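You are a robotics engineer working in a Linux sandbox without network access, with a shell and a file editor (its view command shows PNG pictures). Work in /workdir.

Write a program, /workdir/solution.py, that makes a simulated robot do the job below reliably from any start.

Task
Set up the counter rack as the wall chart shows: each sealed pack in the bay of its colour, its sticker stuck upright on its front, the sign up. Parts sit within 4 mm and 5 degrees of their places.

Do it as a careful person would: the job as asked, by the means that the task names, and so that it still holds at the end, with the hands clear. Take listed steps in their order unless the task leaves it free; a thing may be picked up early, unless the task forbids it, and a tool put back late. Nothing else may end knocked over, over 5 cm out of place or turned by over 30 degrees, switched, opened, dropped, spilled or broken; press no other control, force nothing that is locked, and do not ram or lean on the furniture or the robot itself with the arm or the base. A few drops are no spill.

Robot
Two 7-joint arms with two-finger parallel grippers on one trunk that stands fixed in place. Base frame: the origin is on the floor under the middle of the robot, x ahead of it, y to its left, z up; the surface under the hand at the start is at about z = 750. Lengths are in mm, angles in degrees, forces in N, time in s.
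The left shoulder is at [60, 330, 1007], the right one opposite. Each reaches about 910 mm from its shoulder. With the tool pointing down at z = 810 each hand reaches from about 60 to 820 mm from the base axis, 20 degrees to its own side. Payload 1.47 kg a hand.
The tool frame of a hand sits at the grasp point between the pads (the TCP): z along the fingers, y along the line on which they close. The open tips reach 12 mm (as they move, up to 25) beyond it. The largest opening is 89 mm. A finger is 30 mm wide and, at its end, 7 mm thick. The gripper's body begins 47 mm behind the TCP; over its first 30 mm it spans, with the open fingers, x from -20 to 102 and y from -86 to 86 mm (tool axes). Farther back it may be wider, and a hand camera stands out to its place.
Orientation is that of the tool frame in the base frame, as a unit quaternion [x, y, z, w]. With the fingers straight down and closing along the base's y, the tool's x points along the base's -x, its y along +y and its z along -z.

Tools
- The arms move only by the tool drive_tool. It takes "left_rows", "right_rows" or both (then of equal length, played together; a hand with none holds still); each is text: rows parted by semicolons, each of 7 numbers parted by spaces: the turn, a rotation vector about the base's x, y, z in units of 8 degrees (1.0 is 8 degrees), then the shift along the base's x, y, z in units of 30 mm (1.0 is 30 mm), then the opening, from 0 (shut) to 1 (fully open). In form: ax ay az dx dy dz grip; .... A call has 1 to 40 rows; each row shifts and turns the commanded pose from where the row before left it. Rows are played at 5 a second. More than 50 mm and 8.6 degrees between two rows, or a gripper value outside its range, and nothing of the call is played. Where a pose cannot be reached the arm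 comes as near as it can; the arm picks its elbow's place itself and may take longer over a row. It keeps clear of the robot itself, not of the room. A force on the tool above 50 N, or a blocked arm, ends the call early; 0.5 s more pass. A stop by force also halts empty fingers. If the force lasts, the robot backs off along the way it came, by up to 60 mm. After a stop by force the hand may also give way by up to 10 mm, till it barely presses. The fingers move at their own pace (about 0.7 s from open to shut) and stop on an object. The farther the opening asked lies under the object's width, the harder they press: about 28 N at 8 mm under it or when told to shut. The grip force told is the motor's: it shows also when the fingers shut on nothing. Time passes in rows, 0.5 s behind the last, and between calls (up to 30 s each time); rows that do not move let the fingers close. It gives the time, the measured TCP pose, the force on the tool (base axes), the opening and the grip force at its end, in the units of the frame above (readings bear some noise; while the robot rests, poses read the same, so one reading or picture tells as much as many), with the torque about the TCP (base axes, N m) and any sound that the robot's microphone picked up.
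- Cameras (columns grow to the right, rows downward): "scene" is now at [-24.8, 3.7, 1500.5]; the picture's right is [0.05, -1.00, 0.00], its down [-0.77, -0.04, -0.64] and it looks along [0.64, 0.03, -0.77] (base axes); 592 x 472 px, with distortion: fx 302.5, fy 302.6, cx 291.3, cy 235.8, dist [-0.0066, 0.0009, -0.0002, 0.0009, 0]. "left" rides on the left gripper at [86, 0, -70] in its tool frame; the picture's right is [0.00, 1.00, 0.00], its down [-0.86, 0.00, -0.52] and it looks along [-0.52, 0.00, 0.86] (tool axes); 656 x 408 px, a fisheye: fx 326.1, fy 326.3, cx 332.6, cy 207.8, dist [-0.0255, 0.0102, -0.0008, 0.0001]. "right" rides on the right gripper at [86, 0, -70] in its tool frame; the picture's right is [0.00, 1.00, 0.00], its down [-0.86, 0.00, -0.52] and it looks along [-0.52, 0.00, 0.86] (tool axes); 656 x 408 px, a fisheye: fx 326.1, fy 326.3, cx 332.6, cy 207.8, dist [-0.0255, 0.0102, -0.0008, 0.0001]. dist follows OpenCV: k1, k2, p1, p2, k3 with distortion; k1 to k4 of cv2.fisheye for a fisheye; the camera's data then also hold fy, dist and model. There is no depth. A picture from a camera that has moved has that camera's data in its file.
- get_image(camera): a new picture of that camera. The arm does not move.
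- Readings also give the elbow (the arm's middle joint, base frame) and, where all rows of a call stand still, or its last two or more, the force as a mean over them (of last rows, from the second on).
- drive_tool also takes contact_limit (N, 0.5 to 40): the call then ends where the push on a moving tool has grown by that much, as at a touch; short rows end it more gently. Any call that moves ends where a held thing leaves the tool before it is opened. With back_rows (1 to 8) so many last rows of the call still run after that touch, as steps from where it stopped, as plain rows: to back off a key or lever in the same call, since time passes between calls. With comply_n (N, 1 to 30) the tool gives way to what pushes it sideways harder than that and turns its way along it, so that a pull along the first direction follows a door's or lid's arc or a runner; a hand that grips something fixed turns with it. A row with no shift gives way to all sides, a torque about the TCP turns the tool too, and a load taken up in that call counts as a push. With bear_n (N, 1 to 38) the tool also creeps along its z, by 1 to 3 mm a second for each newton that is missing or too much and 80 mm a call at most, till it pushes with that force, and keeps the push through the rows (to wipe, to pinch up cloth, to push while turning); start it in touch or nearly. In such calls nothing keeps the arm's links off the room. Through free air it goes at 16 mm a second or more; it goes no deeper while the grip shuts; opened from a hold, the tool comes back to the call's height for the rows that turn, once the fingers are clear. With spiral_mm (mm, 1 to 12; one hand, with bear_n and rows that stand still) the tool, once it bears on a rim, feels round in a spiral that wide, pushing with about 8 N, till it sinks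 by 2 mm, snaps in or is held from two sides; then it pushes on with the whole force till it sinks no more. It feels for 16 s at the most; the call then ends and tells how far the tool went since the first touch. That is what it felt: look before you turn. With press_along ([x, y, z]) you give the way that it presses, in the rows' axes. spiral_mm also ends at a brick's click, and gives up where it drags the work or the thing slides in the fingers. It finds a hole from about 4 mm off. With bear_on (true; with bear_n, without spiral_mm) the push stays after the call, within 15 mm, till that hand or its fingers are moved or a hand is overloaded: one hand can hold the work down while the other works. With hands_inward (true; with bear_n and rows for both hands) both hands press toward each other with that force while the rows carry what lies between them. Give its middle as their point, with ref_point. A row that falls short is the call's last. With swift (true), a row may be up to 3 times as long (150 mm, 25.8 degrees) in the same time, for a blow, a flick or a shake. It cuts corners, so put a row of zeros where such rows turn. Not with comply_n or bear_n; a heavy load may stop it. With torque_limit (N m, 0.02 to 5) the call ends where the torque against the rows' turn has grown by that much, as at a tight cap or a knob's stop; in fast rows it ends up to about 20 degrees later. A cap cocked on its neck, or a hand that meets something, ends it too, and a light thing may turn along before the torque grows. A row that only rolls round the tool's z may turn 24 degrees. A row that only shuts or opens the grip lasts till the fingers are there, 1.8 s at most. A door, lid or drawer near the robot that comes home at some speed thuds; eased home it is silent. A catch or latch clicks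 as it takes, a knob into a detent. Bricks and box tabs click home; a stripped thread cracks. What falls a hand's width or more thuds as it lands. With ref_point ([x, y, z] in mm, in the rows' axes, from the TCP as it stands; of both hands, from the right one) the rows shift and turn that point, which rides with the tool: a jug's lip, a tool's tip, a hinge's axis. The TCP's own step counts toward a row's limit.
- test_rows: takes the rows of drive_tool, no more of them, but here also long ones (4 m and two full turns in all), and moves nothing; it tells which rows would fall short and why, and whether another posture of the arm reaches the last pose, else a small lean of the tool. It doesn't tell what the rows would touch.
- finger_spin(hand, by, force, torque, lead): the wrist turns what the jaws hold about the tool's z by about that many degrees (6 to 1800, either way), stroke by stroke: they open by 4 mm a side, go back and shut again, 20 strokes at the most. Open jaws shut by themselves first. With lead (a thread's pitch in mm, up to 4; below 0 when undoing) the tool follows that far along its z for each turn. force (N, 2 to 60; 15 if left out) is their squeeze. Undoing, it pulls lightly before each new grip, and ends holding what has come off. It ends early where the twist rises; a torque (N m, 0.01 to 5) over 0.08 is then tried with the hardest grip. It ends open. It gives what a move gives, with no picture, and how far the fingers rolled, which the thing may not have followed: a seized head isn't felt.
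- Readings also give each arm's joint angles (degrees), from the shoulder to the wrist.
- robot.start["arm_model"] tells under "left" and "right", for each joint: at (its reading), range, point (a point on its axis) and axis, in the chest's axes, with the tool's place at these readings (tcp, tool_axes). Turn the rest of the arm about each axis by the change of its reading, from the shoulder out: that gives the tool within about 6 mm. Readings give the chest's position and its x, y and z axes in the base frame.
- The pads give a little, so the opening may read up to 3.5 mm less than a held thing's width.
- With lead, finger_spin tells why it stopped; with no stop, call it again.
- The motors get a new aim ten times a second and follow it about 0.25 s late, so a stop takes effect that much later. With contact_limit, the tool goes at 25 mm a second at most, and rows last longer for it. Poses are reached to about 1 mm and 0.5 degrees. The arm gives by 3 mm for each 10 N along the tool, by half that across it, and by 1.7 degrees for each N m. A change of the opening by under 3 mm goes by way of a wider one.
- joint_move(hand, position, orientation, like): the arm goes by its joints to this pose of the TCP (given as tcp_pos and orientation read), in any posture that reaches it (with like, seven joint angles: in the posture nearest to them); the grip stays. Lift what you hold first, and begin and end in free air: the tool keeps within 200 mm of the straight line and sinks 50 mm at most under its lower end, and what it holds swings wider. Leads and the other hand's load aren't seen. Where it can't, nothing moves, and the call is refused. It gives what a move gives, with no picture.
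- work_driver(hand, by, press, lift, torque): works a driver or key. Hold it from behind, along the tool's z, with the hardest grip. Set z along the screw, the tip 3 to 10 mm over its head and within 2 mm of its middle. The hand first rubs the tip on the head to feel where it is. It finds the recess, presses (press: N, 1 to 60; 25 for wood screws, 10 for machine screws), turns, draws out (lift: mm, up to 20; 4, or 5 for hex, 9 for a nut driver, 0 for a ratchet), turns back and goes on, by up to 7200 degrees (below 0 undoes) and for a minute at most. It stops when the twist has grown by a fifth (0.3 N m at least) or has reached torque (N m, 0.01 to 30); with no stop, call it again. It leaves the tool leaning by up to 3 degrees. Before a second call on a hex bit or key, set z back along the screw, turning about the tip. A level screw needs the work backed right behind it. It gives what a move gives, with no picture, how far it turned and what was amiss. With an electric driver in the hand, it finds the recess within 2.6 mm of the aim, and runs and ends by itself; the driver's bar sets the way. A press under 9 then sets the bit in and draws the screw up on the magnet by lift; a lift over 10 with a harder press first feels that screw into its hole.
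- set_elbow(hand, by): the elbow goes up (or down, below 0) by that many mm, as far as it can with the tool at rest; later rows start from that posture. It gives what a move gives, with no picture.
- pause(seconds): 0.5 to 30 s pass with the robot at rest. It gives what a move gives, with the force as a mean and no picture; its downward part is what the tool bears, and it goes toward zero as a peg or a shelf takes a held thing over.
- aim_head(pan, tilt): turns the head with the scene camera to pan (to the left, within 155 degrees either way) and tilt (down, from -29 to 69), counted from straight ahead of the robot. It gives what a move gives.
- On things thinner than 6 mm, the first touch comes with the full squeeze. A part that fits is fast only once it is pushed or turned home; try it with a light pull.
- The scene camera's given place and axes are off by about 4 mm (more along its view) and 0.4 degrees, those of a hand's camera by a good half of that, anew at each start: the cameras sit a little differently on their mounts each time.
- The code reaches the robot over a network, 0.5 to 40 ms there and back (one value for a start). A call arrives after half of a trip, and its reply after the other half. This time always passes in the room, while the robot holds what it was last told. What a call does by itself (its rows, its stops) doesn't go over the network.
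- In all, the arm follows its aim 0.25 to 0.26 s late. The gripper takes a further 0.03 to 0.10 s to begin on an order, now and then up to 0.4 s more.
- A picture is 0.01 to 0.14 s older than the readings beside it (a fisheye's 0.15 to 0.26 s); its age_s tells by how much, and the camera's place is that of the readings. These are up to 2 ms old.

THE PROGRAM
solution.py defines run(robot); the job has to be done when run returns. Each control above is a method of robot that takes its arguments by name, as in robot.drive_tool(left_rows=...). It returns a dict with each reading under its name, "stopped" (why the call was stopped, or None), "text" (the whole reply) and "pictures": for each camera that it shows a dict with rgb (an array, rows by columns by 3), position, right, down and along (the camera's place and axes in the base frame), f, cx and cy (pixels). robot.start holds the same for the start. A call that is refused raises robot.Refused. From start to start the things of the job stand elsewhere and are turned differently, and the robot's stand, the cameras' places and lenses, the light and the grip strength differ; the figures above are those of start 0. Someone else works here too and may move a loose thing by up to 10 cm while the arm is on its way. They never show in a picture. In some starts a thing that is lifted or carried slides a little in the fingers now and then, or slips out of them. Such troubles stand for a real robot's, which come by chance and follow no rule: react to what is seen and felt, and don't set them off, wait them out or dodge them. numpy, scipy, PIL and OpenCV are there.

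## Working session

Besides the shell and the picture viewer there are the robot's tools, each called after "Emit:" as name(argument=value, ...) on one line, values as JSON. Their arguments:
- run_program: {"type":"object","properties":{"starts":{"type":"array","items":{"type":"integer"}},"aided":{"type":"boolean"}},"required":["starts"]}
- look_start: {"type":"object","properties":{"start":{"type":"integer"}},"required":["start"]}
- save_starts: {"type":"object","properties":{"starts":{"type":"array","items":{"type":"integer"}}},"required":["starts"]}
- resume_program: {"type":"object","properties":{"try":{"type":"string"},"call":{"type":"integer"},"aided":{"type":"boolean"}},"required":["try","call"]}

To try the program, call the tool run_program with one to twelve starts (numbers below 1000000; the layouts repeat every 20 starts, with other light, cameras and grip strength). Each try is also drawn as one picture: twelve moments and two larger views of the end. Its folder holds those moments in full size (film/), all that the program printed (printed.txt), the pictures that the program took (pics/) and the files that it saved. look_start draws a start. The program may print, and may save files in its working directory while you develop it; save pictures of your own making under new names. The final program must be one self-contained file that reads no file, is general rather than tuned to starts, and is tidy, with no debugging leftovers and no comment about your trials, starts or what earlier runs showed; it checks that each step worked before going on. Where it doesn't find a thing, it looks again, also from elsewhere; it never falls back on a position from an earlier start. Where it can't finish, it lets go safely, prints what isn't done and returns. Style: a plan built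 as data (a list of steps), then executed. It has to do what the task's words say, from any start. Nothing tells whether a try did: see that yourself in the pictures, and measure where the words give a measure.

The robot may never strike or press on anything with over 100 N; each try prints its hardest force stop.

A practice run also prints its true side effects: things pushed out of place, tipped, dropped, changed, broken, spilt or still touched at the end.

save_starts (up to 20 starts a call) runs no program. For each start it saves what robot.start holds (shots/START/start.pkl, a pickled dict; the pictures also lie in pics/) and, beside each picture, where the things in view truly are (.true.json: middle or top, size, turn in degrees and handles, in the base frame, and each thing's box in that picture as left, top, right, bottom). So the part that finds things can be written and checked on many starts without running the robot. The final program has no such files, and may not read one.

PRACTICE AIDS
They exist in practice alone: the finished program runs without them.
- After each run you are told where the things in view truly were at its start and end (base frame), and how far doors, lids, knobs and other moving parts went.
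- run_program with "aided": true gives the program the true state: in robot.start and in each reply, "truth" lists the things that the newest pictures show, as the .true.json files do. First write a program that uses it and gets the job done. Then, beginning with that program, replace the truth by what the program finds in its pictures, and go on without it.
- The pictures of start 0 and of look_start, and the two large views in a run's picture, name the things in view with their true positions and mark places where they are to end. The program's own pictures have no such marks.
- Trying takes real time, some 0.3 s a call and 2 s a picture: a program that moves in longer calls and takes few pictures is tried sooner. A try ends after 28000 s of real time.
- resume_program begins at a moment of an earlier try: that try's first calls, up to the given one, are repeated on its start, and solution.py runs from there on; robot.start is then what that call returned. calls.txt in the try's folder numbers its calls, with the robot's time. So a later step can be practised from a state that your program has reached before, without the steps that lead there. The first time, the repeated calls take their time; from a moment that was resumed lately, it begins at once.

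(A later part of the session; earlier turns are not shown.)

```bash
cd /workdir; cat src/a_base.py src/b_hand.py
```

```text
import copy
import itertools
from collections import namedtuple
from functools import cached_property

import cv2
import numpy as np
from scipy import ndimage
from scipy.spatial import ConvexHull
from scipy.spatial.transform import Rotation

# ---------------------------------------------------------------- geometry (mm, degrees)

X, Y, Z = np.eye(3)
TABLE = 750.0


def unit(v):
    v = np.asarray(v, float)
    return v / np.linalg.norm(v)


def turn(axis, degrees):
    return Rotation.from_rotvec(unit(axis) * np.radians(degrees)).as_matrix()


def rotvec(matrix):
    return Rotation.from_matrix(matrix).as_rotvec(degrees=True)


def angle_between(a, b):
    return np.degrees(np.arccos(np.clip(unit(a) @ unit(b), -1, 1)))


def axes_from(z, y):
    """The right-handed axes with this z, and with a y as near to the given one as can be."""
    z = unit(z)
    y = unit(y - z * (np.asarray(y) @ z))
    return np.column_stack([np.cross(y, z), y, z])


class Pose:
    """A place and a set of axes. `a * b` chains two poses; `a(points)` carries points out of a's frame."""

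    def __init__(self, p=(0, 0, 0), R=np.eye(3)):
        self.p, self.R = np.array(p, float), np.array(R, float)

    def __mul__(self, other):
        return Pose(self(other.p), self.R @ other.R)

    def __call__(self, points):
        return np.asarray(points, float) @ self.R.T + self.p

    def inverse(self):
        return Pose(-self.R.T @ self.p, self.R.T)

    def shifted(self, by):
        return Pose(self.p + by, self.R)

    def nudged(self, by):
        """Shifted by by[:3] and turned by the rotation vector by[3:], both in its own axes."""
        return self * Pose(by[:3], Rotation.from_rotvec(by[3:], degrees=True).as_matrix())

    def toward(self, other, share):
        """That share of the straight way to another pose."""
        spin = Rotation.from_rotvec(share * rotvec(other.R @ self.R.T), degrees=True)
        return Pose(self.p + share * (other.p - self.p), spin.as_matrix() @ self.R)

    def gap(self, other):
        """Distance and angle to another pose."""
        return np.linalg.norm(self.p - other.p), np.linalg.norm(rotvec(self.R.T @ other.R))

    x = property(lambda self: self.R[:, 0])
    y = property(lambda self: self.R[:, 1])
    z = property(lambda self: self.R[:, 2])


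def flat(x, y, z, yaw):
    return Pose((x, y, z), turn(Z, yaw))


def grid(xs, ys, zs):
    return np.stack(np.meshgrid(xs, ys, zs), -1).reshape(-1, 3).astype(float)


def between(poses, step, swing):
    """The poses on the straight ways from each of these to the next, at most `step` and `swing` apart."""
    way = []
    for start, end in zip(poses, poses[1:]):
        count = int(np.ceil(max(1, *np.divide(start.gap(end), (step, swing))) - 1e-6))
        way += [start.toward(end, k / count) for k in range(1, count + 1)]
    return way


def thinned(path, most):
    """At most so many of the poses, evenly spread, with the first and the last."""
    return [path[k] for k in np.linspace(0, len(path) - 1, min(most, len(path))).round().astype(int)]


# ---------------------------------------------------------------- cameras

GREY = 128.0


def tint_of(rgb):
    """Brightness, red against green, and yellow against blue, on a log scale: a shadow changes only the first."""
    level = np.log((np.asarray(rgb, np.float32) + 10) / (GREY + 10))
    return np.stack([level.mean(-1), level[..., 0] - level[..., 1], level[..., :2].mean(-1) - level[..., 2]], -1)


class View:
    """A picture with its lens and its camera's pose (x right, y down, z along the view).

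    Its colours are scaled so that the table's colour, as this camera shows it, becomes a neutral grey."""

    def __init__(self, picture, mount_error=Pose(), table_colour=GREY):
        u, _, vt = np.linalg.svd(np.column_stack([picture[k] for k in ("right", "down", "along")]))
        self.pose = Pose(picture["position"], u @ vt) * mount_error
        self.rgb = (picture["rgb"] * (GREY / np.asarray(table_colour))).astype(np.float32)
        self.focal = np.array([picture["f"], picture.get("fy", picture["f"])])
        self.centre = np.array([picture["cx"], picture["cy"]])
        self.dist = np.asarray(picture.get("dist", np.zeros(5)), float)
        self.fisheye = picture.get("model") == "fisheye"
        rows, columns = np.indices(self.rgb.shape[:2])
        off_centre = np.hypot(columns - self.centre[0], rows - self.centre[1]) / self.focal[0]
        self.clear = (off_centre < (1.04 if self.fisheye else np.inf)).astype(np.uint8)

    @cached_property
    def tint(self):
        return tint_of(cv2.GaussianBlur(self.rgb, (0, 0), 1.0))

    def _bend(self, angle):
        return np.polyval([*self.dist[3::-1], 1], angle * angle)

    def project(self, points):
        q = (np.asarray(points, float) - self.pose.p) @ self.pose.R
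        if self.fisheye:
            radius = np.hypot(q[..., 0], q[..., 1]) + 1e-9
            angle = np.arctan2(radius, q[..., 2])
            xy = q[..., :2] * (angle * self._bend(angle) / radius)[..., None]
        else:
            xy = q[..., :2] / np.maximum(q[..., 2:], 1e-3)
            r2 = np.minimum((xy * xy).sum(-1, keepdims=True), 4)
            xy = xy * (1 + r2 * (self.dist[0] + r2 * self.dist[1]))
        return self.centre + self.focal * xy

    def sample(self, image, pixels, mode=cv2.INTER_LINEAR):
        pixels = np.asarray(pixels, np.float32)
        shape = pixels.shape[:-1]
        sheet = pixels.reshape(-1, shape[-1], 2)
        return cv2.remap(image, sheet, None, mode).reshape(shape + image.shape[2:])

    def sees(self, pixels):
        return self.sample(self.clear, pixels, cv2.INTER_NEAREST) > 0

    def without(self, solids):
        """This view with all that these solids cover blanked out."""
        view = copy.copy(self)
        view.clear = self.clear.copy()
        for solid in solids:
            points = solid.skin(10)
            ahead = points - self.pose.p
            points = points[ahead @ self.pose.z > 0.35 * np.linalg.norm(ahead, axis=1)]
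            if len(points) > 2:
                outline = cv2.convexHull(np.round(self.project(points)).astype(np.int32))
                cv2.polylines(cv2.fillConvexPoly(view.clear, outline, 0), [outline], True, 0, 3)
        return view

    def table_colour(self):
        """The table is the bluest thing that covers much of the work area."""
        pixels = self.project(grid(np.arange(450, 760, 8), np.arange(-450, 260, 8), TABLE))
        colours = self.sample(self.rgb, pixels)[self.sees(pixels)]
        colours = colours[colours.min(1) > 0.5 * np.median(colours)]
        blueness = colours[:, 2] / colours[:, :2].mean(1)
        low, high = np.percentile(blueness, (45, 85))
        return np.median(colours[(blueness >= low) & (blueness <= high)], axis=0)


# ---------------------------------------------------------------- fitting models to edges

class Edges:
    """Short straight pieces of a model's edges, each with the colour step expected across it."""

    def __init__(self, lines, piece=10.0):
        """lines: (start, end, direction to the outside, colour step from the outside to the inside)."""
        rows = []
        for start, end, outward, step in lines:
            start, end = np.asarray(start, float), np.asarray(end, float)
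            count = max(1, round(np.linalg.norm(end - start) / piece))
            half = (end - start) / (2 * count)
            rows += [(start + (2 * i + 1) * half, half, unit(outward), unit(step)) for i in range(count)]
        self.middle, self.half, self.outward, self.step = (np.array(c) for c in zip(*rows))


def match_edges(view, pose, edges, reach, weakest):
    """Seeks each piece up to `reach` pixels to either side. Gives its pixel, its normal, and if it was seen and found."""
    along = np.linspace(-0.8, 0.8, 5)[:, None]
    pixels = view.project(pose(edges.middle[:, None] + edges.half[:, None] * along))
    normal = (pixels[:, -1] - pixels[:, 0]) @ [[0, 1], [-1, 0]]
    normal /= np.linalg.norm(normal, axis=1, keepdims=True) + 1e-9
    outward = view.project(pose(edges.middle + edges.outward)) - pixels[:, 2]
    normal *= np.where((normal * outward).sum(1) < 0, -1, 1)[:, None]
    offsets = np.arange(-reach - 2, reach + 2.1, 0.5)
    strips = pixels[:, :, None] + normal[:, None, None] * offsets[:, None]
    profile = np.einsum("npoc,nc->no", view.sample(view.rgb, strips), edges.step) / len(along)
    slope = -2 * ndimage.gaussian_filter1d(profile, 1.6, axis=1, order=1, mode="nearest")
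    clear = ndimage.minimum_filter1d(view.sees(strips).all(1), 9, axis=1)
    peak = (slope >= np.roll(slope, 1, 1)) & (slope >= np.roll(slope, -1, 1)) & clear & (abs(offsets) <= reach)
    score = np.where(peak, slope, 0) / (1 + (offsets / reach) ** 2)
    best = np.clip(score.argmax(1), 1, len(offsets) - 2)
    before, top, after = (slope[np.arange(len(best)), best + k] for k in (-1, 0, 1))
    shift = offsets[best] + 0.25 * np.clip((after - before) / (2 * top - before - after + 1e-9), -1, 1)
    found = (score.max(1) > 0) & (top > weakest)
    return pixels[:, 2] + normal * shift[:, None], normal, clear[:, len(offsets) // 2], found


def at_least_usual(shown):
    """How much each pose shows, for taking means: a pose gains nothing by showing more or less than the others."""
    return np.maximum(shown, np.median(shown, axis=0))


def edge_support(view, poses, edges, depth):
    """For each pose, how well the colours `depth` mm to both sides of the edges show the expected steps, from -1 to 1."""
    points = np.stack([edges.middle - depth * edges.outward, edges.middle + depth * edges.outward])
    pixels = view.project(np.array([pose(points) for pose in poses]))
    colours = view.sample(view.rgb, pixels)
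    steps = np.tanh(np.einsum("pnc,nc->pn", colours[:, 0] - colours[:, 1], edges.step) / 20)
    seen = view.sees(pixels).all(1)
    return (steps * seen).sum(1) / (at_least_usual(seen.sum(1)) + 1)


def fit_edges(views, edges_for, pose, freedom, reaches=(8, 5, 3, 2), weakest=2.5, roughness=0.0):
    """Moves `pose` till the model's edges lie on the pictures'.

    edges_for(view, pose) gives the edges that this view can show; freedom is how far the pose may be
    off along and about each of its own axes. Reaches and misses count in pixels or, where that is more,
    in the model's roughness (mm). Gives the pose and the share of seen pieces that agree."""
    freedom = np.asarray(freedom, float)
    free = np.flatnonzero(freedom)
    change = np.zeros(6)
    for reach in reaches:
        now = pose.nudged(change)
        matches, seen = [], 0
        for view in views:
            edges = edges_for(view, now)
            grain = max(1, roughness * view.focal[0] / np.median(np.linalg.norm(now(edges.middle) - view.pose.p, axis=1)))
            pixel, normal, visible, found = match_edges(view, now, edges, round(reach * grain), weakest)
            matches.append((view, edges.middle[found], pixel[found], normal[found] / grain))
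            seen += (visible | found).sum()

        def misses(by):
            moved = pose.nudged(by)
            return np.concatenate([((v.project(moved(m)) - px) * n).sum(1) for v, m, px, n in matches])

        if len(misses(change)) < 4:
            return now, 0.0
        slopes = np.column_stack([(misses(change + 0.1 * np.eye(6)[k]) - misses(change)) / 0.1 for k in free])
        for width in (reach, reach / 2, reach / 4, reach / 4):
            miss = misses(change)
            weighted = slopes.T / (1 + (miss / width) ** 2)
            prior = 1 / freedom[free] ** 2
            change[free] -= np.linalg.solve(weighted @ slopes + np.diag(prior), weighted @ miss + prior * change[free])
    return pose.nudged(change), (abs(misses(change)) < 1.2).sum() / max(seen, 8)


# ---------------------------------------------------------------- solids and the room between them

class Box:
    def __init__(self, pose, low, high):
        self.pose = pose * Pose(np.add(low, high) / 2)
        self.half = np.abs(np.subtract(high, low)) / 2

    def carried(self, pose):
        return Box(pose * self.pose, -self.half, self.half)

    def distance(self, points):
        """How far points lie outside (above 0) or inside (below 0)."""
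        beyond = np.abs((points - self.pose.p) @ self.pose.R) - self.half
        return np.linalg.norm(np.maximum(beyond, 0), axis=-1) + np.minimum(beyond.max(-1), 0)

    def skin(self, spacing):
        """Points all over its faces."""
        steps = [np.linspace(-h, h, int(np.ceil(2 * h / spacing)) + 1) for h in self.half]
        points = grid(*steps)
        return self.pose(points[(np.abs(points) > self.half - 1e-6).any(1)])

    def outline(self, eye, step):
        """The lines of its outline as seen from the eye, for `Edges`."""
        eye, axes, lines = self.pose.inverse()(eye), np.eye(3), []
        for along in range(3):
            for first, second in ((1, 1), (1, -1), (-1, 1), (-1, -1)):
                normals = first * axes[along - 1], second * axes[along - 2]
                facing = [eye @ normal > self.half @ abs(normal) for normal in normals]
                if facing[0] != facing[1]:
                    middle, reach = self.half * sum(normals), (self.half[along] - 2) * axes[along]
                    lines.append((self.pose(middle - reach), self.pose(middle + reach), self.pose.R @ sum(normals), step))
        return lines


class Drum:
    """An upright cylinder that stands on the origin of its pose."""

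    def __init__(self, pose, radius, height):
        self.pose, self.radius, self.height = pose, radius, height

    def carried(self, pose):
        return Drum(pose * self.pose, self.radius, self.height)

    def distance(self, points):
        points = points - self.pose.p
        beyond = np.stack([np.hypot(points[:, 0], points[:, 1]) - self.radius, points[:, 2] - self.height], -1)
        return np.linalg.norm(np.maximum(beyond, 0), axis=-1) + np.minimum(beyond.max(-1), 0)

    def skin(self, spacing):
        return self.pose(np.vstack([ring(self.radius, z, int(7 * self.radius / spacing)) for z in (0, self.height)]))


def ring(radius, z, count):
    angles = np.linspace(0, 2 * np.pi, count, endpoint=False)
    return np.column_stack([radius * np.cos(angles), radius * np.sin(angles), np.full(count, z)])


def rod(start, end, width, depth):
    """A box from start to end; its width lies as near to x as can be."""
    length = np.linalg.norm(np.subtract(end, start))
    return Box(Pose(start, axes_from(np.subtract(end, start), X)), (-depth / 2, -width / 2, 0), (depth / 2, width / 2, length))


def room(points, solids):
    """The least distance from the points to the solids."""
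    return min((solid.distance(points).min() for solid in solids), default=np.inf)


# ---------------------------------------------------------------- the hand's shape

MOUNT = Pose((85.5, 0, -70), axes_from((-0.5167, 0, 0.8562), (-0.8562, 0, -0.5167)))
FULL_OPENING = 89.0
DARKER = (-1, -1, -1)


def tip_reach(opening):
    """How far the fingertips stand beyond the TCP; they swing on links of 55 mm."""
    return np.sqrt(55 ** 2 - (35.5 - (FULL_OPENING - opening) / 2) ** 2) - 30


def finger_solids(opening):
    y, z = opening / 2, tip_reach(opening)
    return [Box(Pose(), (-15, side * y, z - back), (15, side * (y + thick), z - short))
            for side in (1, -1) for short, back, thick in ((0, 11, 7), (11, 42, 12))]


def body_solids(opening):
    """All of the hand but the fingers: knuckles, palm, camera and wrist."""
    y, z = opening / 2, tip_reach(opening)
    wide, back = np.interp(opening, (0, 64, 89), (55, 74, 82)), np.interp(opening, (0, 64, 89), (42, 56, 67))
    knuckles = [rod((0, side * (y + 10), z - 40), (0, side * wide, 3 - back), 18, 17) for side in (1, -1)]
    return knuckles + [Box(Pose(), (-9, -wide, -back - 10), (9, wide, -back)), Box(Pose(), (-24, -49, -150), (32, 49, -47)),
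                       Box(Pose(), (-55, -20, -120), (-24, 20, -80)), Box(MOUNT, (-13, -13, -22), (13, 13, 6)),
                       rod((32, 0, -122), (80, 0, -88), 12, 12), Box(Pose(), (-42, -45, -260), (42, 45, -150))]


def hand_solids(opening):
    return finger_solids(opening) + body_solids(opening)


def skin_of(solids, spacing=12):
    return np.vstack([solid.skin(spacing) for solid in solids])


def leaning_grasp(tip, toward, lean, width):
    """The tool with its fingertips at `tip`, leaning from the vertical toward a direction, its camera on the upper side."""
    z = turn(np.cross(Z, toward), lean) @ -Z
    return Pose(tip - tip_reach(width) * z, axes_from(z, np.cross(Z, toward)))


def viewpoint(target, along, distance):
    """The tool's pose from which its camera looks along a direction at the target, from under the fingers."""
    along = unit(along)
    return Pose(target - distance * along, axes_from(along, Z)) * MOUNT.inverse()


def finger_edges(opening):
    y, z = opening / 2, tip_reach(opening)
    lines = []
    for side in (np.array([1, 1, 1]), np.array([1, -1, 1])):
        lines += [(side * (-15, y + 0.15, z - 24), side * (-15, y + 0.15, z - 4), -side * Y, DARKER),
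                  (side * (-11, y + 1, z), side * (11, y + 1, z), -side * Y, DARKER),
                  (side * (15, y + 3, z - 2.3), side * (15, y + 6, z - 2.3), Z, DARKER),
                  (side * (15, y + 7.1, z - 14), side * (15, y + 7.1, z - 3), side * Y, DARKER),
                  (side * (15, y + 8, z - 36), side * (15, y + 8, z - 21), side * Y, DARKER)]
    return Edges(lines, 3.5)


def mount_error_from(picture, opening):
    """Where the camera truly sits against its given place, judged by the fingers' outline; and how well that fits."""
    view = View(picture)
    view.pose, view.rgb = Pose(), 30 * np.log(view.rgb + 25)
    edges = finger_edges(opening)
    tool, quality = fit_edges([view], lambda *_: edges, MOUNT.inverse(), (5, 5, 5, 0, 0, 0), (14, 10, 5, 3, 2))
    return MOUNT.inverse() * tool.inverse(), quality
```

```bash
cd /workdir; cat src/c_things.py; ls runs | tail -30
```

```text
# ---------------------------------------------------------------- finding things by their colours

TABLE_TOP, WOOD, NAVY = (120, 120, 120), (98, 71, 40), (38, 49, 52)
LINER, WHITE = (141, 137, 97), (158, 155, 133)
BRIGHTER = (1, 1, 1)


def colour_step(outside, inside):
    """The step between two colours, less the part of it that a shadow on the outside would make as well."""
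    return np.subtract(inside, outside) * 0.15 + inside - unit(outside) * (unit(outside) @ inside)


class Pattern:
    """Groups of points on and around a thing, each group with the colour expected there. The first is the thing's own."""

    def __init__(self, *groups):
        self.points = np.vstack([points for points, _ in groups])
        index = np.concatenate([[k] * len(points) for k, (points, _) in enumerate(groups)])
        self.tint = tint_of([colour for _, colour in groups])[index]
        self.spread = (0.35, 0.06, 0.11) + np.abs(self.tint) * (0, 0.12, 0.15)
        self.shares = np.eye(len(groups))[index] / np.bincount(index)

    def likeness(self, views, points):
        """From 0 to 1, for each set of its points in the base frame. What no view shows counts as poor."""
        alike, shown = 0.05, 0.15
        for view in views:
            pixels = view.project(points)
            seen = view.sees(pixels)
            miss = view.sample(view.tint, pixels) - self.tint
            weight = seen * self.shares.sum(1) + 1e-9
            miss[..., 0] -= np.clip(np.average(miss[..., 0], -1, weight), -0.8, 0.5)[..., None]
            alike = alike + (np.exp(-0.5 * ((miss / self.spread) ** 2).sum(-1)) * seen) @ self.shares
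            shown = shown + seen @ self.shares
        return np.exp(np.log(alike / shown).mean(-1))

    def stands_out(self, view, points):
        """For each set of its points, how much more of the thing's own colour shows on the thing than around it."""
        pixels = view.project(points)
        seen = view.sees(pixels)
        miss = (view.sample(view.tint, pixels) - self.tint[0]) / self.spread[0] * (0.4, 0.8, 0.6)
        alike = (np.exp(-0.5 * (miss ** 2).sum(-1)) * seen) @ self.shares / (at_least_usual(seen @ self.shares) + 0.05)
        return alike[:, 0] - alike[:, 1:].mean(1)

    def rate(self, views, places, height):
        """The likeness at each place (x, y, yaw) on the table."""
        scores = []
        for batch in np.array_split(places, len(places) // 4000 + 1):
            xy = (batch[:, :1] + 1j * batch[:, 1:2]) + np.exp(1j * np.radians(batch[:, 2:])) * (self.points @ (1, 1j, 0))
            scores.append(self.likeness(views, np.stack(np.broadcast_arrays(xy.real, xy.imag, height + self.points[:, 2]), -1)))
        return np.concatenate(scores)

    def search(self, views, area, height, spacing, yaws):
        """The likeliest poses within the area (low x, low y, high x, high y), best first, each with its likeness."""
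        key = self.points[0]
        spots = grid(np.arange(area[0], area[2], spacing), np.arange(area[1], area[3], spacing), height + key[2])
        miss = np.full(len(spots), np.inf)
        for view in views:
            pixels = view.project(spots[:, None])
            off = np.linalg.norm((view.sample(view.tint, pixels)[:, 0] - self.tint[0]) / self.spread[0] * (0.6, 1, 1), axis=1)
            miss = np.where(view.sees(pixels)[:, 0], np.minimum(miss, off), miss)
        spots = spots[np.argsort(miss)[:min(1200, max(1, (miss < 1.8).sum()))]]
        places = np.vstack([(spots - turn(Z, yaw) @ key) * (1, 1, 0) + (0, 0, yaw) for yaw in yaws])
        scores, found = self.rate(views, places, height), []
        for _ in range(8):
            place = places[scores.argmax()]
            scores[np.linalg.norm(places[:, :2] - place[:2], axis=1) < 6 * spacing] = 0
            for size in (4, 4, 2, 2, 1, 1):
                around = place + size * grid(*[(0, -1, 1)] * 3) * (1, 1, 0.7)
                rated = self.rate(views, around, height)
                place = around[rated.argmax()]
            found.append((rated.max(), flat(*place[:2], height, place[2])))
        return sorted(found, key=lambda item: -item[0])


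def border(x, y, z, count):
    """Points around a rectangle; x and y are its two bounds each."""
    return np.vstack([grid(np.linspace(*x, count[0] + 2)[1:-1], y, z), grid(x, np.linspace(*y, count[1] + 2)[1:-1], z)])


def rectangle(frame, x, y, step):
    """The lines around a rectangle in the xy plane of the frame, for `Edges`."""
    lines = [((x[0] + 2, y[k], 0), (x[1] - 2, y[k], 0), side * Y) for k, side in enumerate((-1, 1))]
    lines += [((x[k], y[0] + 2, 0), (x[k], y[1] - 2, 0), side * X) for k, side in enumerate((-1, 1))]
    return [(frame(start), frame(end), frame.R @ outward, step) for start, end, outward in lines]


def circle(centre, radius, count, step):
    """The lines around a level circle, for `Edges`."""
    return [(centre + point - np.cross(point, Z) * 3 / count, centre + point + np.cross(point, Z) * 3 / count, point, step)
            for point in ring(radius, 0, count)]


# ---------------------------------------------------------------- the things of the job

WORK_AREA = (270, -640, 860, 640)
DOWN = axes_from(-Z, Y)

# A flavour's colour in print, its biscuits' colour, and the colour step into the top of a biscuit.
Flavour = namedtuple("Flavour", "name ink filling hue")
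FLAVOURS = (Flavour("tart", (70, 43, 25), (58, 51, 42), (-1, -0.4, 1.1)), Flavour("pillow", (146, 118, 32), (96, 83, 53), (1, 0.5, -1.4)),
            Flavour("berry", (147, 76, 81), (114, 69, 71), (1, -1.3, 0.3)), Flavour("matcha", (60, 92, 36), (88, 116, 55), (-0.5, 1.3, -0.8)))


class Thing:
    """Something that stands or lies on the table. Subclasses give its shape, colour pattern and edges."""
    height, spacing, yaws = 0.0, 5, range(0, 360, 10)
    least_likeness, least_fit, piece, roughness, weakest = 0.42, 0.5, 10.0, 0.6, 2.5
    lengthwise = (0,)  # shifts from which its ends are sought
    draggable = None  # the fingertips' pose on it while it is dragged
    play = None  # along and about which of its axes it can be seen to slide in the fingers
    pose, place = None, None  # in the base frame, and in the rack's once it sits there

    def solids(self):
        return [solid.carried(self.pose) for solid in self.shape] if self.pose else []

    def cover(self):
        """The solids that hide what lies behind it."""
        return self.solids()

    def edges(self, view, pose):
        return Edges(self.lines(pose.inverse()(view.pose.p)), self.piece)

    def fit(self, views, pose, freedom=(8, 8, 0, 0, 0, 5), **options):
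        """The pose near the given one that suits the edges in the views, and how well it does."""
        return fit_edges(views, self.edges, pose, freedom, weakest=self.weakest, roughness=self.roughness, **options)

    def shown(self, views):
        """The share of it that the best of the views would show."""
        return max(view.sees(view.project(self.pose(self.pattern.points))).mean() for view in views)

    def likeness(self, views, pose):
        return self.pattern.likeness(views, pose(self.pattern.points)[None])[0]

    def judge(self, views, pose):
        """The pose near the given one that suits the views best, and its merit: 0 where they don't show it, else up to 1."""
        pose, fit = self.confirm(views, pose)
        merit = fit * self.likeness(views, pose)
        return pose, merit if fit > self.least_fit and merit > 0.2 else 0

    def sightings(self, views, area):
        """The poses within the area that look like such a thing, the likeliest first, each with its merit."""
        for likeness, pose in self.pattern.search(views, area, TABLE + self.height, self.spacing, self.yaws):
            if likeness > self.least_likeness:
                yield self.judge(views, pose)

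    def confirm(self, views, pose):
        return max((self.fit(views, pose * Pose(shift * X)) for shift in self.lengthwise), key=lambda found: round(found[1], 2))


class Rack(Thing):
    """x runs along it to the right, y to its back. The backrest's frame has y up the slope and z out of it."""
    name, spacing, yaws, piece = "rack", 10, range(-150, -29, 6), 7.0
    backrest = Pose((0, 21.2, 91.3), turn(X, 60))
    fascia = Pose((0, -55.6, 22), turn(X, 90))
    bay_middles = (-120, -40, 40, 120)
    shape = [Box(Pose(), (-164, -59, 0), (164, 59, 12)), Box(backrest, (-164, -89, -5), (164, 0, 0)),
             Box(backrest, (-164, -89, 0), (164, -61, 35)), Box(Pose(), (-164, -56, 0), (164, -50, 31))]
    pattern = Pattern((backrest(grid((0, -80, 80, -156, 156), (-10, -30, -50), 0)), WOOD),
                      (grid(np.linspace(-156, 156, 12), -47, 38), WOOD),
                      (np.vstack([backrest(grid((-174, 174), (-10, -30, -50), 0)), grid((-150, -90, -30, 30, 90, 150), -72, 0)]), TABLE_TOP))

    def __init__(self):
        self.bays = {}

    def read_bays(self, views):
        """The middle of the bay of each flavour's colour; nothing where the colours can't be told apart."""
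        misses = np.zeros((4, 4))
        for bay, middle in enumerate(self.bay_middles):
            points = (self.pose * self.backrest)(grid(middle + np.array([-12, 0, 12]), (-42, -30, -18), 0))
            for index, flavour in enumerate(FLAVOURS):
                misses[index, bay] = -Pattern((points, flavour.ink)).likeness(views, points[None])[0]
        bays = {flavour: self.bay_middles[bay] for flavour, bay in zip(FLAVOURS, misses.argmin(1))}
        return bays if len(set(bays.values())) == 4 else {}

    def lines(self, eye):
        wood = colour_step(TABLE_TOP, WOOD)
        lines = [line for line in Box(self.backrest, (-163.4, -50, -4.5), (163.4, 0, 0)).outline(eye, wood)
                 if line[2] @ self.backrest.y > -0.1 and line[2][0] * eye[0] < 170]
        if eye[1] < -60:
            lines.append(((-160, -59.3, 3.4), (160, -59.3, 3.4), -Y - Z, wood))
        elif eye[1] < 0.18 * eye[2] - 61:
            lines.append(((-160, -59, 12), (160, -59, 12), -Y, wood))
        for flavour, middle in self.bays.items():
            step = colour_step(WOOD, flavour.ink) if flavour.name != "tart" else (-1, -1, -0.5)
            lines += rectangle(self.backrest, (middle - 22, middle + 22), (-54.5, -4.5), step)
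            if eye[1] < -54.5 - 0.3 * eye[2]:
                lines += rectangle(self.fascia, (middle - 30, middle + 30), (-8.4, 8.4), step)
        return lines

    def seat(self, flavour):
        """The place of a pack that sits in its bay."""
        return self.backrest * Pose((self.bays[flavour], -27.8, 13))


class Pack(Thing):
    """y runs to its sealed end, z out of its front."""
    height, yaws, least_fit, roughness, weakest = 13.0, range(0, 360, 12), 0.4, 0.9, 1.2
    shape = [Box(Pose(), (-28, -57, -13), (28, 34, 13)), Box(Pose(), (-28, 34, -6), (28, 57, 6))]
    draggable, play, seal = Pose((0, -15, 13), DOWN), (0, 1, 1, 1, 0, 0), 45.5

    def __init__(self, flavour):
        self.flavour, self.name = flavour, f"{flavour.name} pack"
        if flavour.name == "tart":
            biscuits, filling = [(4.9, 4.1, 12.2), (-4.9, -34.5, 12.2)], ring(10, 0, 12)
            self.tops = [line for centre in biscuits for line in circle(centre, 15.2, 24, flavour.hue)]
        elif flavour.name == "pillow":
            biscuits, filling = grid((-17, 0, 17), np.arange(-46, 19, 16), 8), ring(3, 0, 2)
            self.tops = [line for centre in biscuits for line in rectangle(Pose(centre), (-7, 7), (-6.8, 6.8), flavour.hue)]
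        else:
            biscuits, filling = grid((-13, 13), (-39.6, -13.6, 12.4), 9.2), ring(7, 0, 4)
            self.tops = [line for centre in biscuits for line in circle(centre, 11.5, 12, flavour.hue)]
        self.pattern = Pattern((np.vstack([centre + filling for centre in biscuits]), flavour.filling),
                               (border((-34, 34), (-62, 33), 0, (4, 6)), TABLE_TOP))

    def cover(self):
        return [Box(self.pose, (-25, -53, -11), (25, 24, 11))] if self.pose else []

    def lines(self, eye):
        return self.tops

    def seal_contrast(self, views, pose):
        """How much more yellow than the film on both sides of it the seal's line is; a little where that isn't seen."""
        contrasts = [0.007]
        for view in views:
            pixels = view.project(pose(grid(np.linspace(-22, 22, 12), self.seal + np.arange(-8, 9), 1)).reshape(17, 12, 3))
            level, seen = view.sample(view.tint, pixels)[..., 2], view.sees(pixels).all(0)
            if seen.sum() > 5:
                ridge = level[4:-4] - np.maximum(level[:-8], level[8:])
                contrasts += [np.clip(ridge[:, seen], -0.03, 0.1).mean(1).max()] * 3
        return np.mean(contrasts)

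    def confirm(self, views, pose):
        both = [self.fit(views, at) for at in (pose, pose * flat(0, -29, 0, 180))]
        return max(both, key=lambda found: self.seal_contrast(views, found[0]))


class Post(Thing):
    """x runs along it."""
    name, height, yaws, lengthwise, play = "post", 7.0, range(0, 180, 4), (0, -10, 10), (0, 0, 1, 0, 1, 0)
    shape, draggable = [Box(Pose(), (-85, -7, -7), (85, 7, 7))], Pose(7 * Z, axes_from(-Z, X))
    pattern = Pattern((grid((0, *np.linspace(-78, 78, 14)), 0, 4), WOOD), (grid(np.linspace(-70, 70, 8), (-19, 19), 0), TABLE_TOP),
                      (grid((-95, 95), (-3, 3), 0), TABLE_TOP))

    def lines(self, eye):
        step = colour_step(TABLE_TOP, WOOD)
        sides = [line for line in Box(Pose(), (-80, -7, -7), (80, 7, 7)).outline(eye, step) if not line[2][0]]
        facing, ends = Z if abs(eye[2]) > abs(eye[1]) else Y, []
        for side in (1, -1):
            corners = [side * x * X + depth * facing for x, half in ((85, 4.5), (80.5, 7)) for depth in (half, -half)]
            corner = max(corners, key=lambda point: side * (point - eye)[0] / abs((point - eye) @ facing))
            ends += [(corner - 4 * np.cross(X, facing), corner + 4 * np.cross(X, facing), side * X, step)] * 4
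        return sides + ends


class Sign(Thing):
    """x runs along it, z up."""
    name, height, spacing, yaws = "sign", 26.0, 7, range(0, 180, 4)
    lengthwise, play = (0, -10, 10, -20, 20), (1, 0, 1, 0, 1, 0)
    shape = [Box(Pose(), (-131.5, -11.5, -26), (131.5, 11.5, 26))]
    pattern = Pattern((grid((0, *np.linspace(-124, 124, 14)), (0, -7, 7), 26), NAVY), (border((-150, 150), (-40, 40), 0, (8, 2)), TABLE_TOP))

    def lines(self, eye):
        outline = self.shape[0].outline(eye, (-1, -0.6, -0.5))
        return outline + [line for line in outline if line[2][0]] * 2


class Stand(Thing):
    """Its origin lies under the middle of the row of stickers, which lie in the xy plane of the liner's frame."""
    name, spacing, yaws = "sticker stand", 6, range(-170, -9, 5)
    liner = Pose(55 * Z, turn(X, 60))
    shape = [Box(liner, (-102, -46, -6), (102, 6, 0)), Box(Pose(), (-102, -29, 0), (102, 29, 12))]
    pattern = Pattern((liner(grid((0, *np.linspace(-94, 94, 12)), (-30, -38), 0)), LINER), (liner(grid((-98, -50, 0, 50, 98), (-15, 0), 0)), LINER),
                      (liner(grid((-112, 112), (-35, -20, -5), 0)), TABLE_TOP))

    def lines(self, eye):
        bottom, top, *sides = rectangle(self.liner, (-101.5, 101.5), (-44, 6), colour_step(TABLE_TOP, LINER))
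        return [(*bottom[:3], BRIGHTER)] + sides * 2


class Sticker(Thing):
    """x runs to the right of its print, y up, z out of its face."""
    shape, piece = [Box(Pose(), (-20, -22, -1), (20, 22, 1))], 3.0

    def __init__(self, flavour):
        self.flavour, self.name, self.on_liner = flavour, f"{flavour.name} sticker", True
        self.pattern = Pattern((grid(np.linspace(-16, 16, 5), (0, 3), 0), flavour.ink), (grid(np.linspace(-14, 14, 5), (-7, -16.5), 0), WHITE))

    def lines(self, eye):
        lines = rectangle(Pose(), (-17.6, 17.6), (-18.6, -4.8), np.subtract(WHITE, self.flavour.ink))
        if self.on_liner:
            lines += rectangle(Pose(), (-20, 20), (-22, 22), np.subtract(self.flavour.ink, LINER))
        return lines

    def seek(self, views, poses):
        """The likeliest of the poses, and its likeness."""
        scores = self.pattern.likeness(views, np.array([pose(self.pattern.points) for pose in poses]))
        return poses[scores.argmax()], scores.max()


class Bowl(Thing):
    """Its colour is so much like the table's that it is sought by its rim."""
    name, rim = "bowl", circle(68 * Z, 75, 36, np.subtract(WHITE, TABLE_TOP))
    shape = [Drum(Pose(), 76, 68)]
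    pattern = Pattern((np.vstack([(0, 0, 68), ring(40, 68, 8), ring(68, 68, 20)]), WHITE), (ring(90, 68, 20), TABLE_TOP))

    def lines(self, eye):
        return self.rim

    def sightings(self, views, area):
        poses = [Pose(spot) for spot in grid(np.arange(area[0], area[2], 8), np.arange(area[1], area[3], 8), TABLE)]
        support = sum(edge_support(view, poses, Edges(self.rim, 20), 7) for view in views)
        return (self.judge(views, poses[k]) for k in np.argsort(-support)[:6])
032_start84
032_start90
032_start91
032_start93
032_start95
032_start99
033_start100
033_start101
033_start102
033_start103
033_start104
033_start105
033_start106
033_start107
033_start108
033_start109
034_start100
034_start103
035_start100
036_start100
037_start110
037_start111
037_start112
037_start113
037_start114
037_start115
037_start116
037_start117
037_start118
037_start119
```

```bash
cd /workdir; grep -n "" runs/037_start117/log.txt | sed -n '/stand the left post/,$p' | cut -c1-260 | head -120; cat tmp/s10.py
```

```text
289:E >> stand the left post
290:E plan ('post', 'left', 'lean 45', 37)
291:  #253 drive r park/go [ 330 -558 1083] F [0.5, -0.1, 0.1] w 7.9  
292:  #254 drive l approach/hover/go [ 435  -18 1026] F [0.8, -0.3, -0.7] w 31.7  
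293:  #255 joint l approach/hover/go/swing [ 362   84 1025] F [-0.6, -1.1, 0.0] w 31.7  [ 31 -29 -11 146  46  57 -96]
294:  #256 drive l hover/go [365  87 850] F [0.6, 0.3, 0.5] w 31.7  
295:  #258 pic l approach/hover/look
296:E recog post True fit 0.80 like 0.64 moved [1.1 0.3] err [-1.3  0.4  0. ] y38.2 t0/90
297:  #260 drive l install/grasp [362  86 841] F [0.2, 0.1, 0.3] w 31.7  
298:  #261 drive l install/grasp/feel [361  84 780] F [0.2, 0.4, 0.6] w 31.7  
299:  #263 pic l lies_between_fingers/look
300:E between post True fit 1.00 [1.2 0.1] err [-1.3  0.4  0. ] y38.2 t0/90
301:  #264 drive l install/grasp/grip [361  84 780] F [0.1, 0.8, 1.1] w 13.7  
302:  #265 drive l carry_out/install [ 524  132 1040] F [0.0, 0.0, -0.3] w 13.7  
303:  #266 drive l carry_out/install [ 555  142 1045] F [-0.3, -0.1, -0.3] w 13.7  
304:  #267 drive r install/watcher/go [ 332 -560 1187] F [0.7, 0.0, 0.1] w 88.9  
305:  #268 joint r install/watcher/go/swing [ 404   61 1187] F [-0.7, 0.2, 0.3] w 88.9  [  45  -13    9  107  -19   58 -141]
306:  #269 drive r watcher/go [406  61 971] F [1.5, 0.0, -0.8] w 88.9  
307:  #272 pic l insert/measure/look
308:  #274 pic r insert/measure/look
309:E refit post fit 0.73 moved [-0.6 -0.9 -4. ] [0.  1.8 0. ] err [-2.9 -0.5 -5.1] y-11.6 t88/180 was [-2.5  0.4 -1. ] y59.7 t90/180
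310:E recog rack True fit 0.87 like 0.67 moved [1.4 0.5] err [1.4 0.1 0. ] y-0.8 t0/0
311:  #275 drive l install/insert/feel [558 148 958] F [-0.3, -0.4, -0.6] w 13.7  
312:  #277 pic l insert/measure/look
313:  #279 pic r insert/measure/look
314:E refit post fit 1.00 moved [2.8 0.  1.8] [ 0.1 -2.2  0. ] err [ 0.3 -1.3 -2.7] y-3.6 t92/178 was [-2.4 -1.4 -4.5] y29.1 t90/178
315:E recog rack True fit 0.84 like 0.60 moved [0. 0.] err [1.4 0.1 0. ] y-0.8 t0/0
316:  #280 drive l install/insert/feel [558 144 913] F [-0.5, -0.7, 0.2] w 13.7 STOP stopped in row 16 (left hand): TOUCH 
317:  #281 drive l install/let_go/grip [558 144 913] F [0.4, -0.4, -0.2] w 30.3  
318:  #282 drive l let_go/back_off [556 183 951] F [-0.5, 0.4, 1.0] w 30.3  
319:  #284 pic l sits_right/look
320:  #286 pic r sits_right/look
321:E recog rack True fit 0.84 like 0.56 moved [0.1 0. ] err [1.3 0.1 0. ] y-0.8 t0/0
322:E refit post fit 0.88 moved [-0.6 -1.3 -1. ] [ 0.1 -0.7 -0.3] err [-0.7 -0.3 -3.4] y22.0 t91/180 was [-0.   1.  -2.4] y86.0 t90/180
323:E sits post True fit 0.88 [1.8 0.7]
324:E >> stand the right post
325:E plan None
326:E drag post right [-26.  15.   0.]
327:  #288 drive l park/go [ 330  557 1081] F [0.3, -1.0, -0.3] w 30.3  
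328:  #290 drive r hover/go [420 -40 857] F [-0.7, 0.0, 0.3] w 0.0  
329:  #292 pic r drag/hover/look
330:E recog post True fit 0.80 like 0.67 moved [1.7 0.1] err [-0.8 -1.5  0. ] y25.6 t0/90
331:  #293 drive r approach/drag/feel [423 -38 792] F [0.0, -0.6, -0.7] w 0.0  
332:  #294 drive r approach/drag/press [424 -38 788] F [-0.8, -1.6, 5.8] w 0.0  
333:  #295 drive r approach/drag/press [398 -23 788] F [0.3, -0.9, 4.3] w 0.0  
334:  #296 drive r approach/drag [397 -22 858] F [-0.2, 0.4, -0.7] w 0.0  
335:  #298 pic r approach/drag/look
336:E recog post True fit 0.80 like 0.70 moved [1.2 1.5] err [-1.  -0.7  0. ] y-35.9 t0/90
337:E plan ('post', 'right', 'lean 45', 25)
338:  #299 drive r approach/hover/go [ 397  -23 1055] F [0.3, -0.8, 0.6] w 32.0  
339:  #300 joint_move REFUSED it found no way there; nothing moved
340:E >> stand the right post: it found no way there; nothing moved
341:  #301 joint r clear_hands/park/go/swing [ 330 -560 1080] F [0.2, 0.1, 0.2] w 32.0  [-56 -25  12 122   5  82 134]
342:  #302 joint r carry_out/survey/go/swing [ 510 -229 1057] F [-0.2, 0.1, -0.5] w 32.0  [  65   -6  -50  106   -4   78 -164]
343:  #303 drive r survey/go [ 510 -230 1050] F [-0.6, 0.3, -0.1] w 88.5  
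344:  #305 pic r carry_out/survey/look
345:  #306 drive r survey/park/go [ 510 -231 1057] F [0.6, 0.4, 0.2] w 88.5  
346:  #307 joint r survey/park/go/swing [ 330 -560 1080] F [-0.3, -0.5, 1.0] w 88.5  [-54 -25  11 122   5  82 135]
347:  #309 drive l survey/go [ 510  100 1048] F [0.2, -0.3, -1.3] w 88.9  
348:  #311 pic l carry_out/survey/look
349:  #313 drive l survey/go [ 512  391 1054] F [-0.1, 0.5, 0.0] w 88.9  
350:  #315 pic l carry_out/survey/look
351:  #317 drive l park/go [ 330  559 1080] F [-0.1, 0.2, -0.3] w 88.9  
352:E recog rack True fit 0.68 like 0.62 moved [0.2 0.8] err [1.1 0.  0. ] y0.1 t0/0
353:E find rack False False err [1.1 0.  0. ] y0.1 t0/0
354:E recog rack True fit 0.70 like 0.62 moved [0.  0.1] err [1.2 0.  0. ] y0.1 t0/0
355:E recog sign True fit 0.39 like 0.69 moved [0.8 0.2] err [-1.2 -0.3  0. ] y0.2 t0/0
356:E find sign False False err [-1.2 -0.3  0. ] y0.2 t0/0
357:E recog sticker stand True fit 0.85 like 0.79 moved [1.1 0. ] err [1.4 0.7 0. ] y-0.2 t0/0
358:E recog bowl True fit 0.84 like 0.70 moved [0.7 0. ] err [-3.  -1.9  0. ] y-89.9 t0/0
359:E find bowl False False err [-3.  -1.9  0. ] y-89.9 t0/0
360:E recog post True fit 0.70 like 0.74 moved [1.5 0.3] err [-1.5  0.7  0. ] y-35.5 t0/90
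361:E find post False False err [-1.5  0.7  0. ] y-35.5 t0/90
362:E plan ('post', 'right', 'lean 45', 25)
363:  #319 drive r hover/go [393  42 847] F [0.0, -0.3, -0.4] w 31.8  
364:  #321 pic r approach/hover/look
365:E recog post True fit 1.00 like 0.61 moved [2.7 0.3] err [ 0.6 -0.9  0. ] y-35.9 t0/90
366:  #323 drive r install/grasp [396  44 838] F [0.5, -0.6, 0.3] w 31.8  
367:  #324 drive r install/grasp/feel [397  44 782] F [0.0, 0.5, -0.6] w 31.8  
368:  #326 pic r lies_between_fingers/look
369:E between post True fit 1.00 [0.4 0.1] err [ 0.6 -0.9  0. ] y-35.9 t0/90
370:  #327 drive r install/grasp/grip [397  45 782] F [0.5, 0.6, -0.1] w 14.1  
371:  #328 drive r carry_out/install [ 582 -142 1046] F [0.2, -0.1, -0.1] w 14.1  
372:  #329 drive l install/watcher/go [ 329  559 1190] F [0.5, -0.1, 0.2] w 88.9  
373:  #330 joint_move REFUSED it found no way there; nothing moved
374:E >> stand the right post: it found no way there; nothing moved
375:  #332 drive l park/go [ 331  558 1078] F [1.3, -0.6, -0.3] w 88.9  
376:  #333 drive r put_down/carry [397  44 822] F [0.6, 0.5, -0.2] w 14.1  
377:  #334 drive r clear_hands/put_down/feel [396  45 782] F [-0.2, 0.1, 2.1] w 14.1  
378:  #335 drive r put_down/let_go/grip [396  45 780] F [-0.4, 0.8, 0.0] w 30.0  
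379:  #336 drive r let_go/back_off [396  85 820] F [0.4, 0.0, 0.3] w 30.0  
380:  #337 drive r clear_hands/park/go [386  74 887] F [-0.6, 0.2, 0.6] w 30.0  
381:E TROUBLE the right hand can't rise clear of the things
382:E >> stand the right post: the right hand can't rise clear of the things
383:  #338 drive r carry_out/clear_hands [386 100 916] F [-0.8, -0.4, -0.1] w 30.0  
384:  #339 drive r clear_hands/park/go [380  90 945] F [-0.5, -0.4, 0.0] w 30.0  
385:E TROUBLE the right hand can't rise clear of the things
386:E >> stand the right post: the right hand can't rise clear of the things
387:  #340 drive r carry_out/clear_hands [380  97 952] F [0.0, -0.4, -0.8] w 30.0  
388:  #341 drive r clear_hands/park/go [380  97 952] F [0.3, 0.5, 0.2] w 30.0  
389:E TROUBLE the right hand can't rise clear of the things
390:E >> stand the right post: the right hand can't rise clear of the things
391:E >> take the hands clear
392:  #342 drive r clear_hands/park/go [380  97 952] F [-0.2, 0.7, 0.1] w 30.0  
393:E TROUBLE the right hand can't rise clear of the things
394:E >> take the hands clear: the right hand can't rise clear of the things
395:  #343 drive r clear_hands/park/go [380  97 952] F [0.2, 0.7, 0.2] w 30.0  
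396:E TROUBLE the right hand can't rise clear of the things
397:E >> take the hands clear: the right hand can't rise clear of the things
398:  #344 drive r clear_hands/park/go [380  97 952] F [0.6, -0.1, 0.1] w 30.0  
399:E TROUBLE the right hand can't rise clear of the things
400:E >> take the hands clear: the right hand can't rise clear of the things
401:  #345 drive r clear_hands/park/go [380  97 952] F [0.3, -0.1, 0.9] w 30.0  
402:E TROUBLE the right hand can't rise clear of the things
403:E >> take the hands clear: the right hand can't rise clear of the things
404:  #346 drive r clear_hands/park/go [380  97 952] F [0.2, -0.1, 0.1] w 30.0  
405:E TROUBLE the right hand can't rise clear of the things
406:E >> take the hands clear: the right hand can't rise clear of the things
407:E >> Not done: stand the right post
408:E >> Not done: put up the sign
import sys; sys.argv=sys.argv[:1]; exec(open('tmp/s1.py').read())
import re
cases=[]
for f in sorted(glob.glob('/workdir/runs/03[0147]_*/log.txt')):
    last=None; r=f.split('/')[-2]; pend=None
    for l in open(f):
        if ' pic ' in l: last=int(l.split()[0][1:])
        if l.startswith('E spot'):
            m=re.findall(r'\[([^\]]*)\]',l); a=float(m[1].split()[2])
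            if pend is None: pend=(r,last,l.split()[2],a)
            else: cases.append(pend+(a,)); pend=None
res={}
for r,n,nm,a_used,a_end in cases:
    v,st=case(r,n,nm); c=cell_of(v); c.recognise(c.rack,[v]); pk=c.packs[FL[nm]]; F=c.rack.pose.R@Rack.backrest.R
    q,fit=c.rack.fit(c.unblocked([v],c.rack),c.rack.pose,(8,8,1.5,0,0,5),reaches=(3,2,2)); lift=(TABLE-q.p[2])*Z; c.put(c.rack,q.shifted(lift)); v.pose=v.pose.shifted(lift)
    t=v.T[NAMES[nm]+' sticker'][0]; tp=np.array(v.T['sealed %s pack'%NAMES[nm]][0]['centre']); p0=spot(st,[v],st.pose)[0]
    for free in ((4,4,3,0,0,30),(4,4,3,0,1,30),(4,4,3,0,2,30),(4,4,3,0,4,30),(4,4,1,0,4,30),(4,4,3,0,10,30),(4,4,3,2,4,30)):
        p,fit=st.fit([v],p0,free,reaches=(6,5,4,3,2))
        yaw=(np.degrees(np.arctan2(p.x[1],p.x[0]))-t['yaw']+90)%180-90
        row=np.r_[((pk.pose.p-p.p)-(tp-t['centre']))@F,yaw,a_end+a_used-ang(st.pose,p),fit]
        res.setdefault(free,[]).append(row)
        if (r,n) in (('037_start116',144),('030_start61',185)): print(r,free,row)
for k,R in res.items(): R=np.array(R); print(k,'mean',R.mean(0),'sd',R.std(0),'max',abs(R-R.mean(0)).max(0))
```

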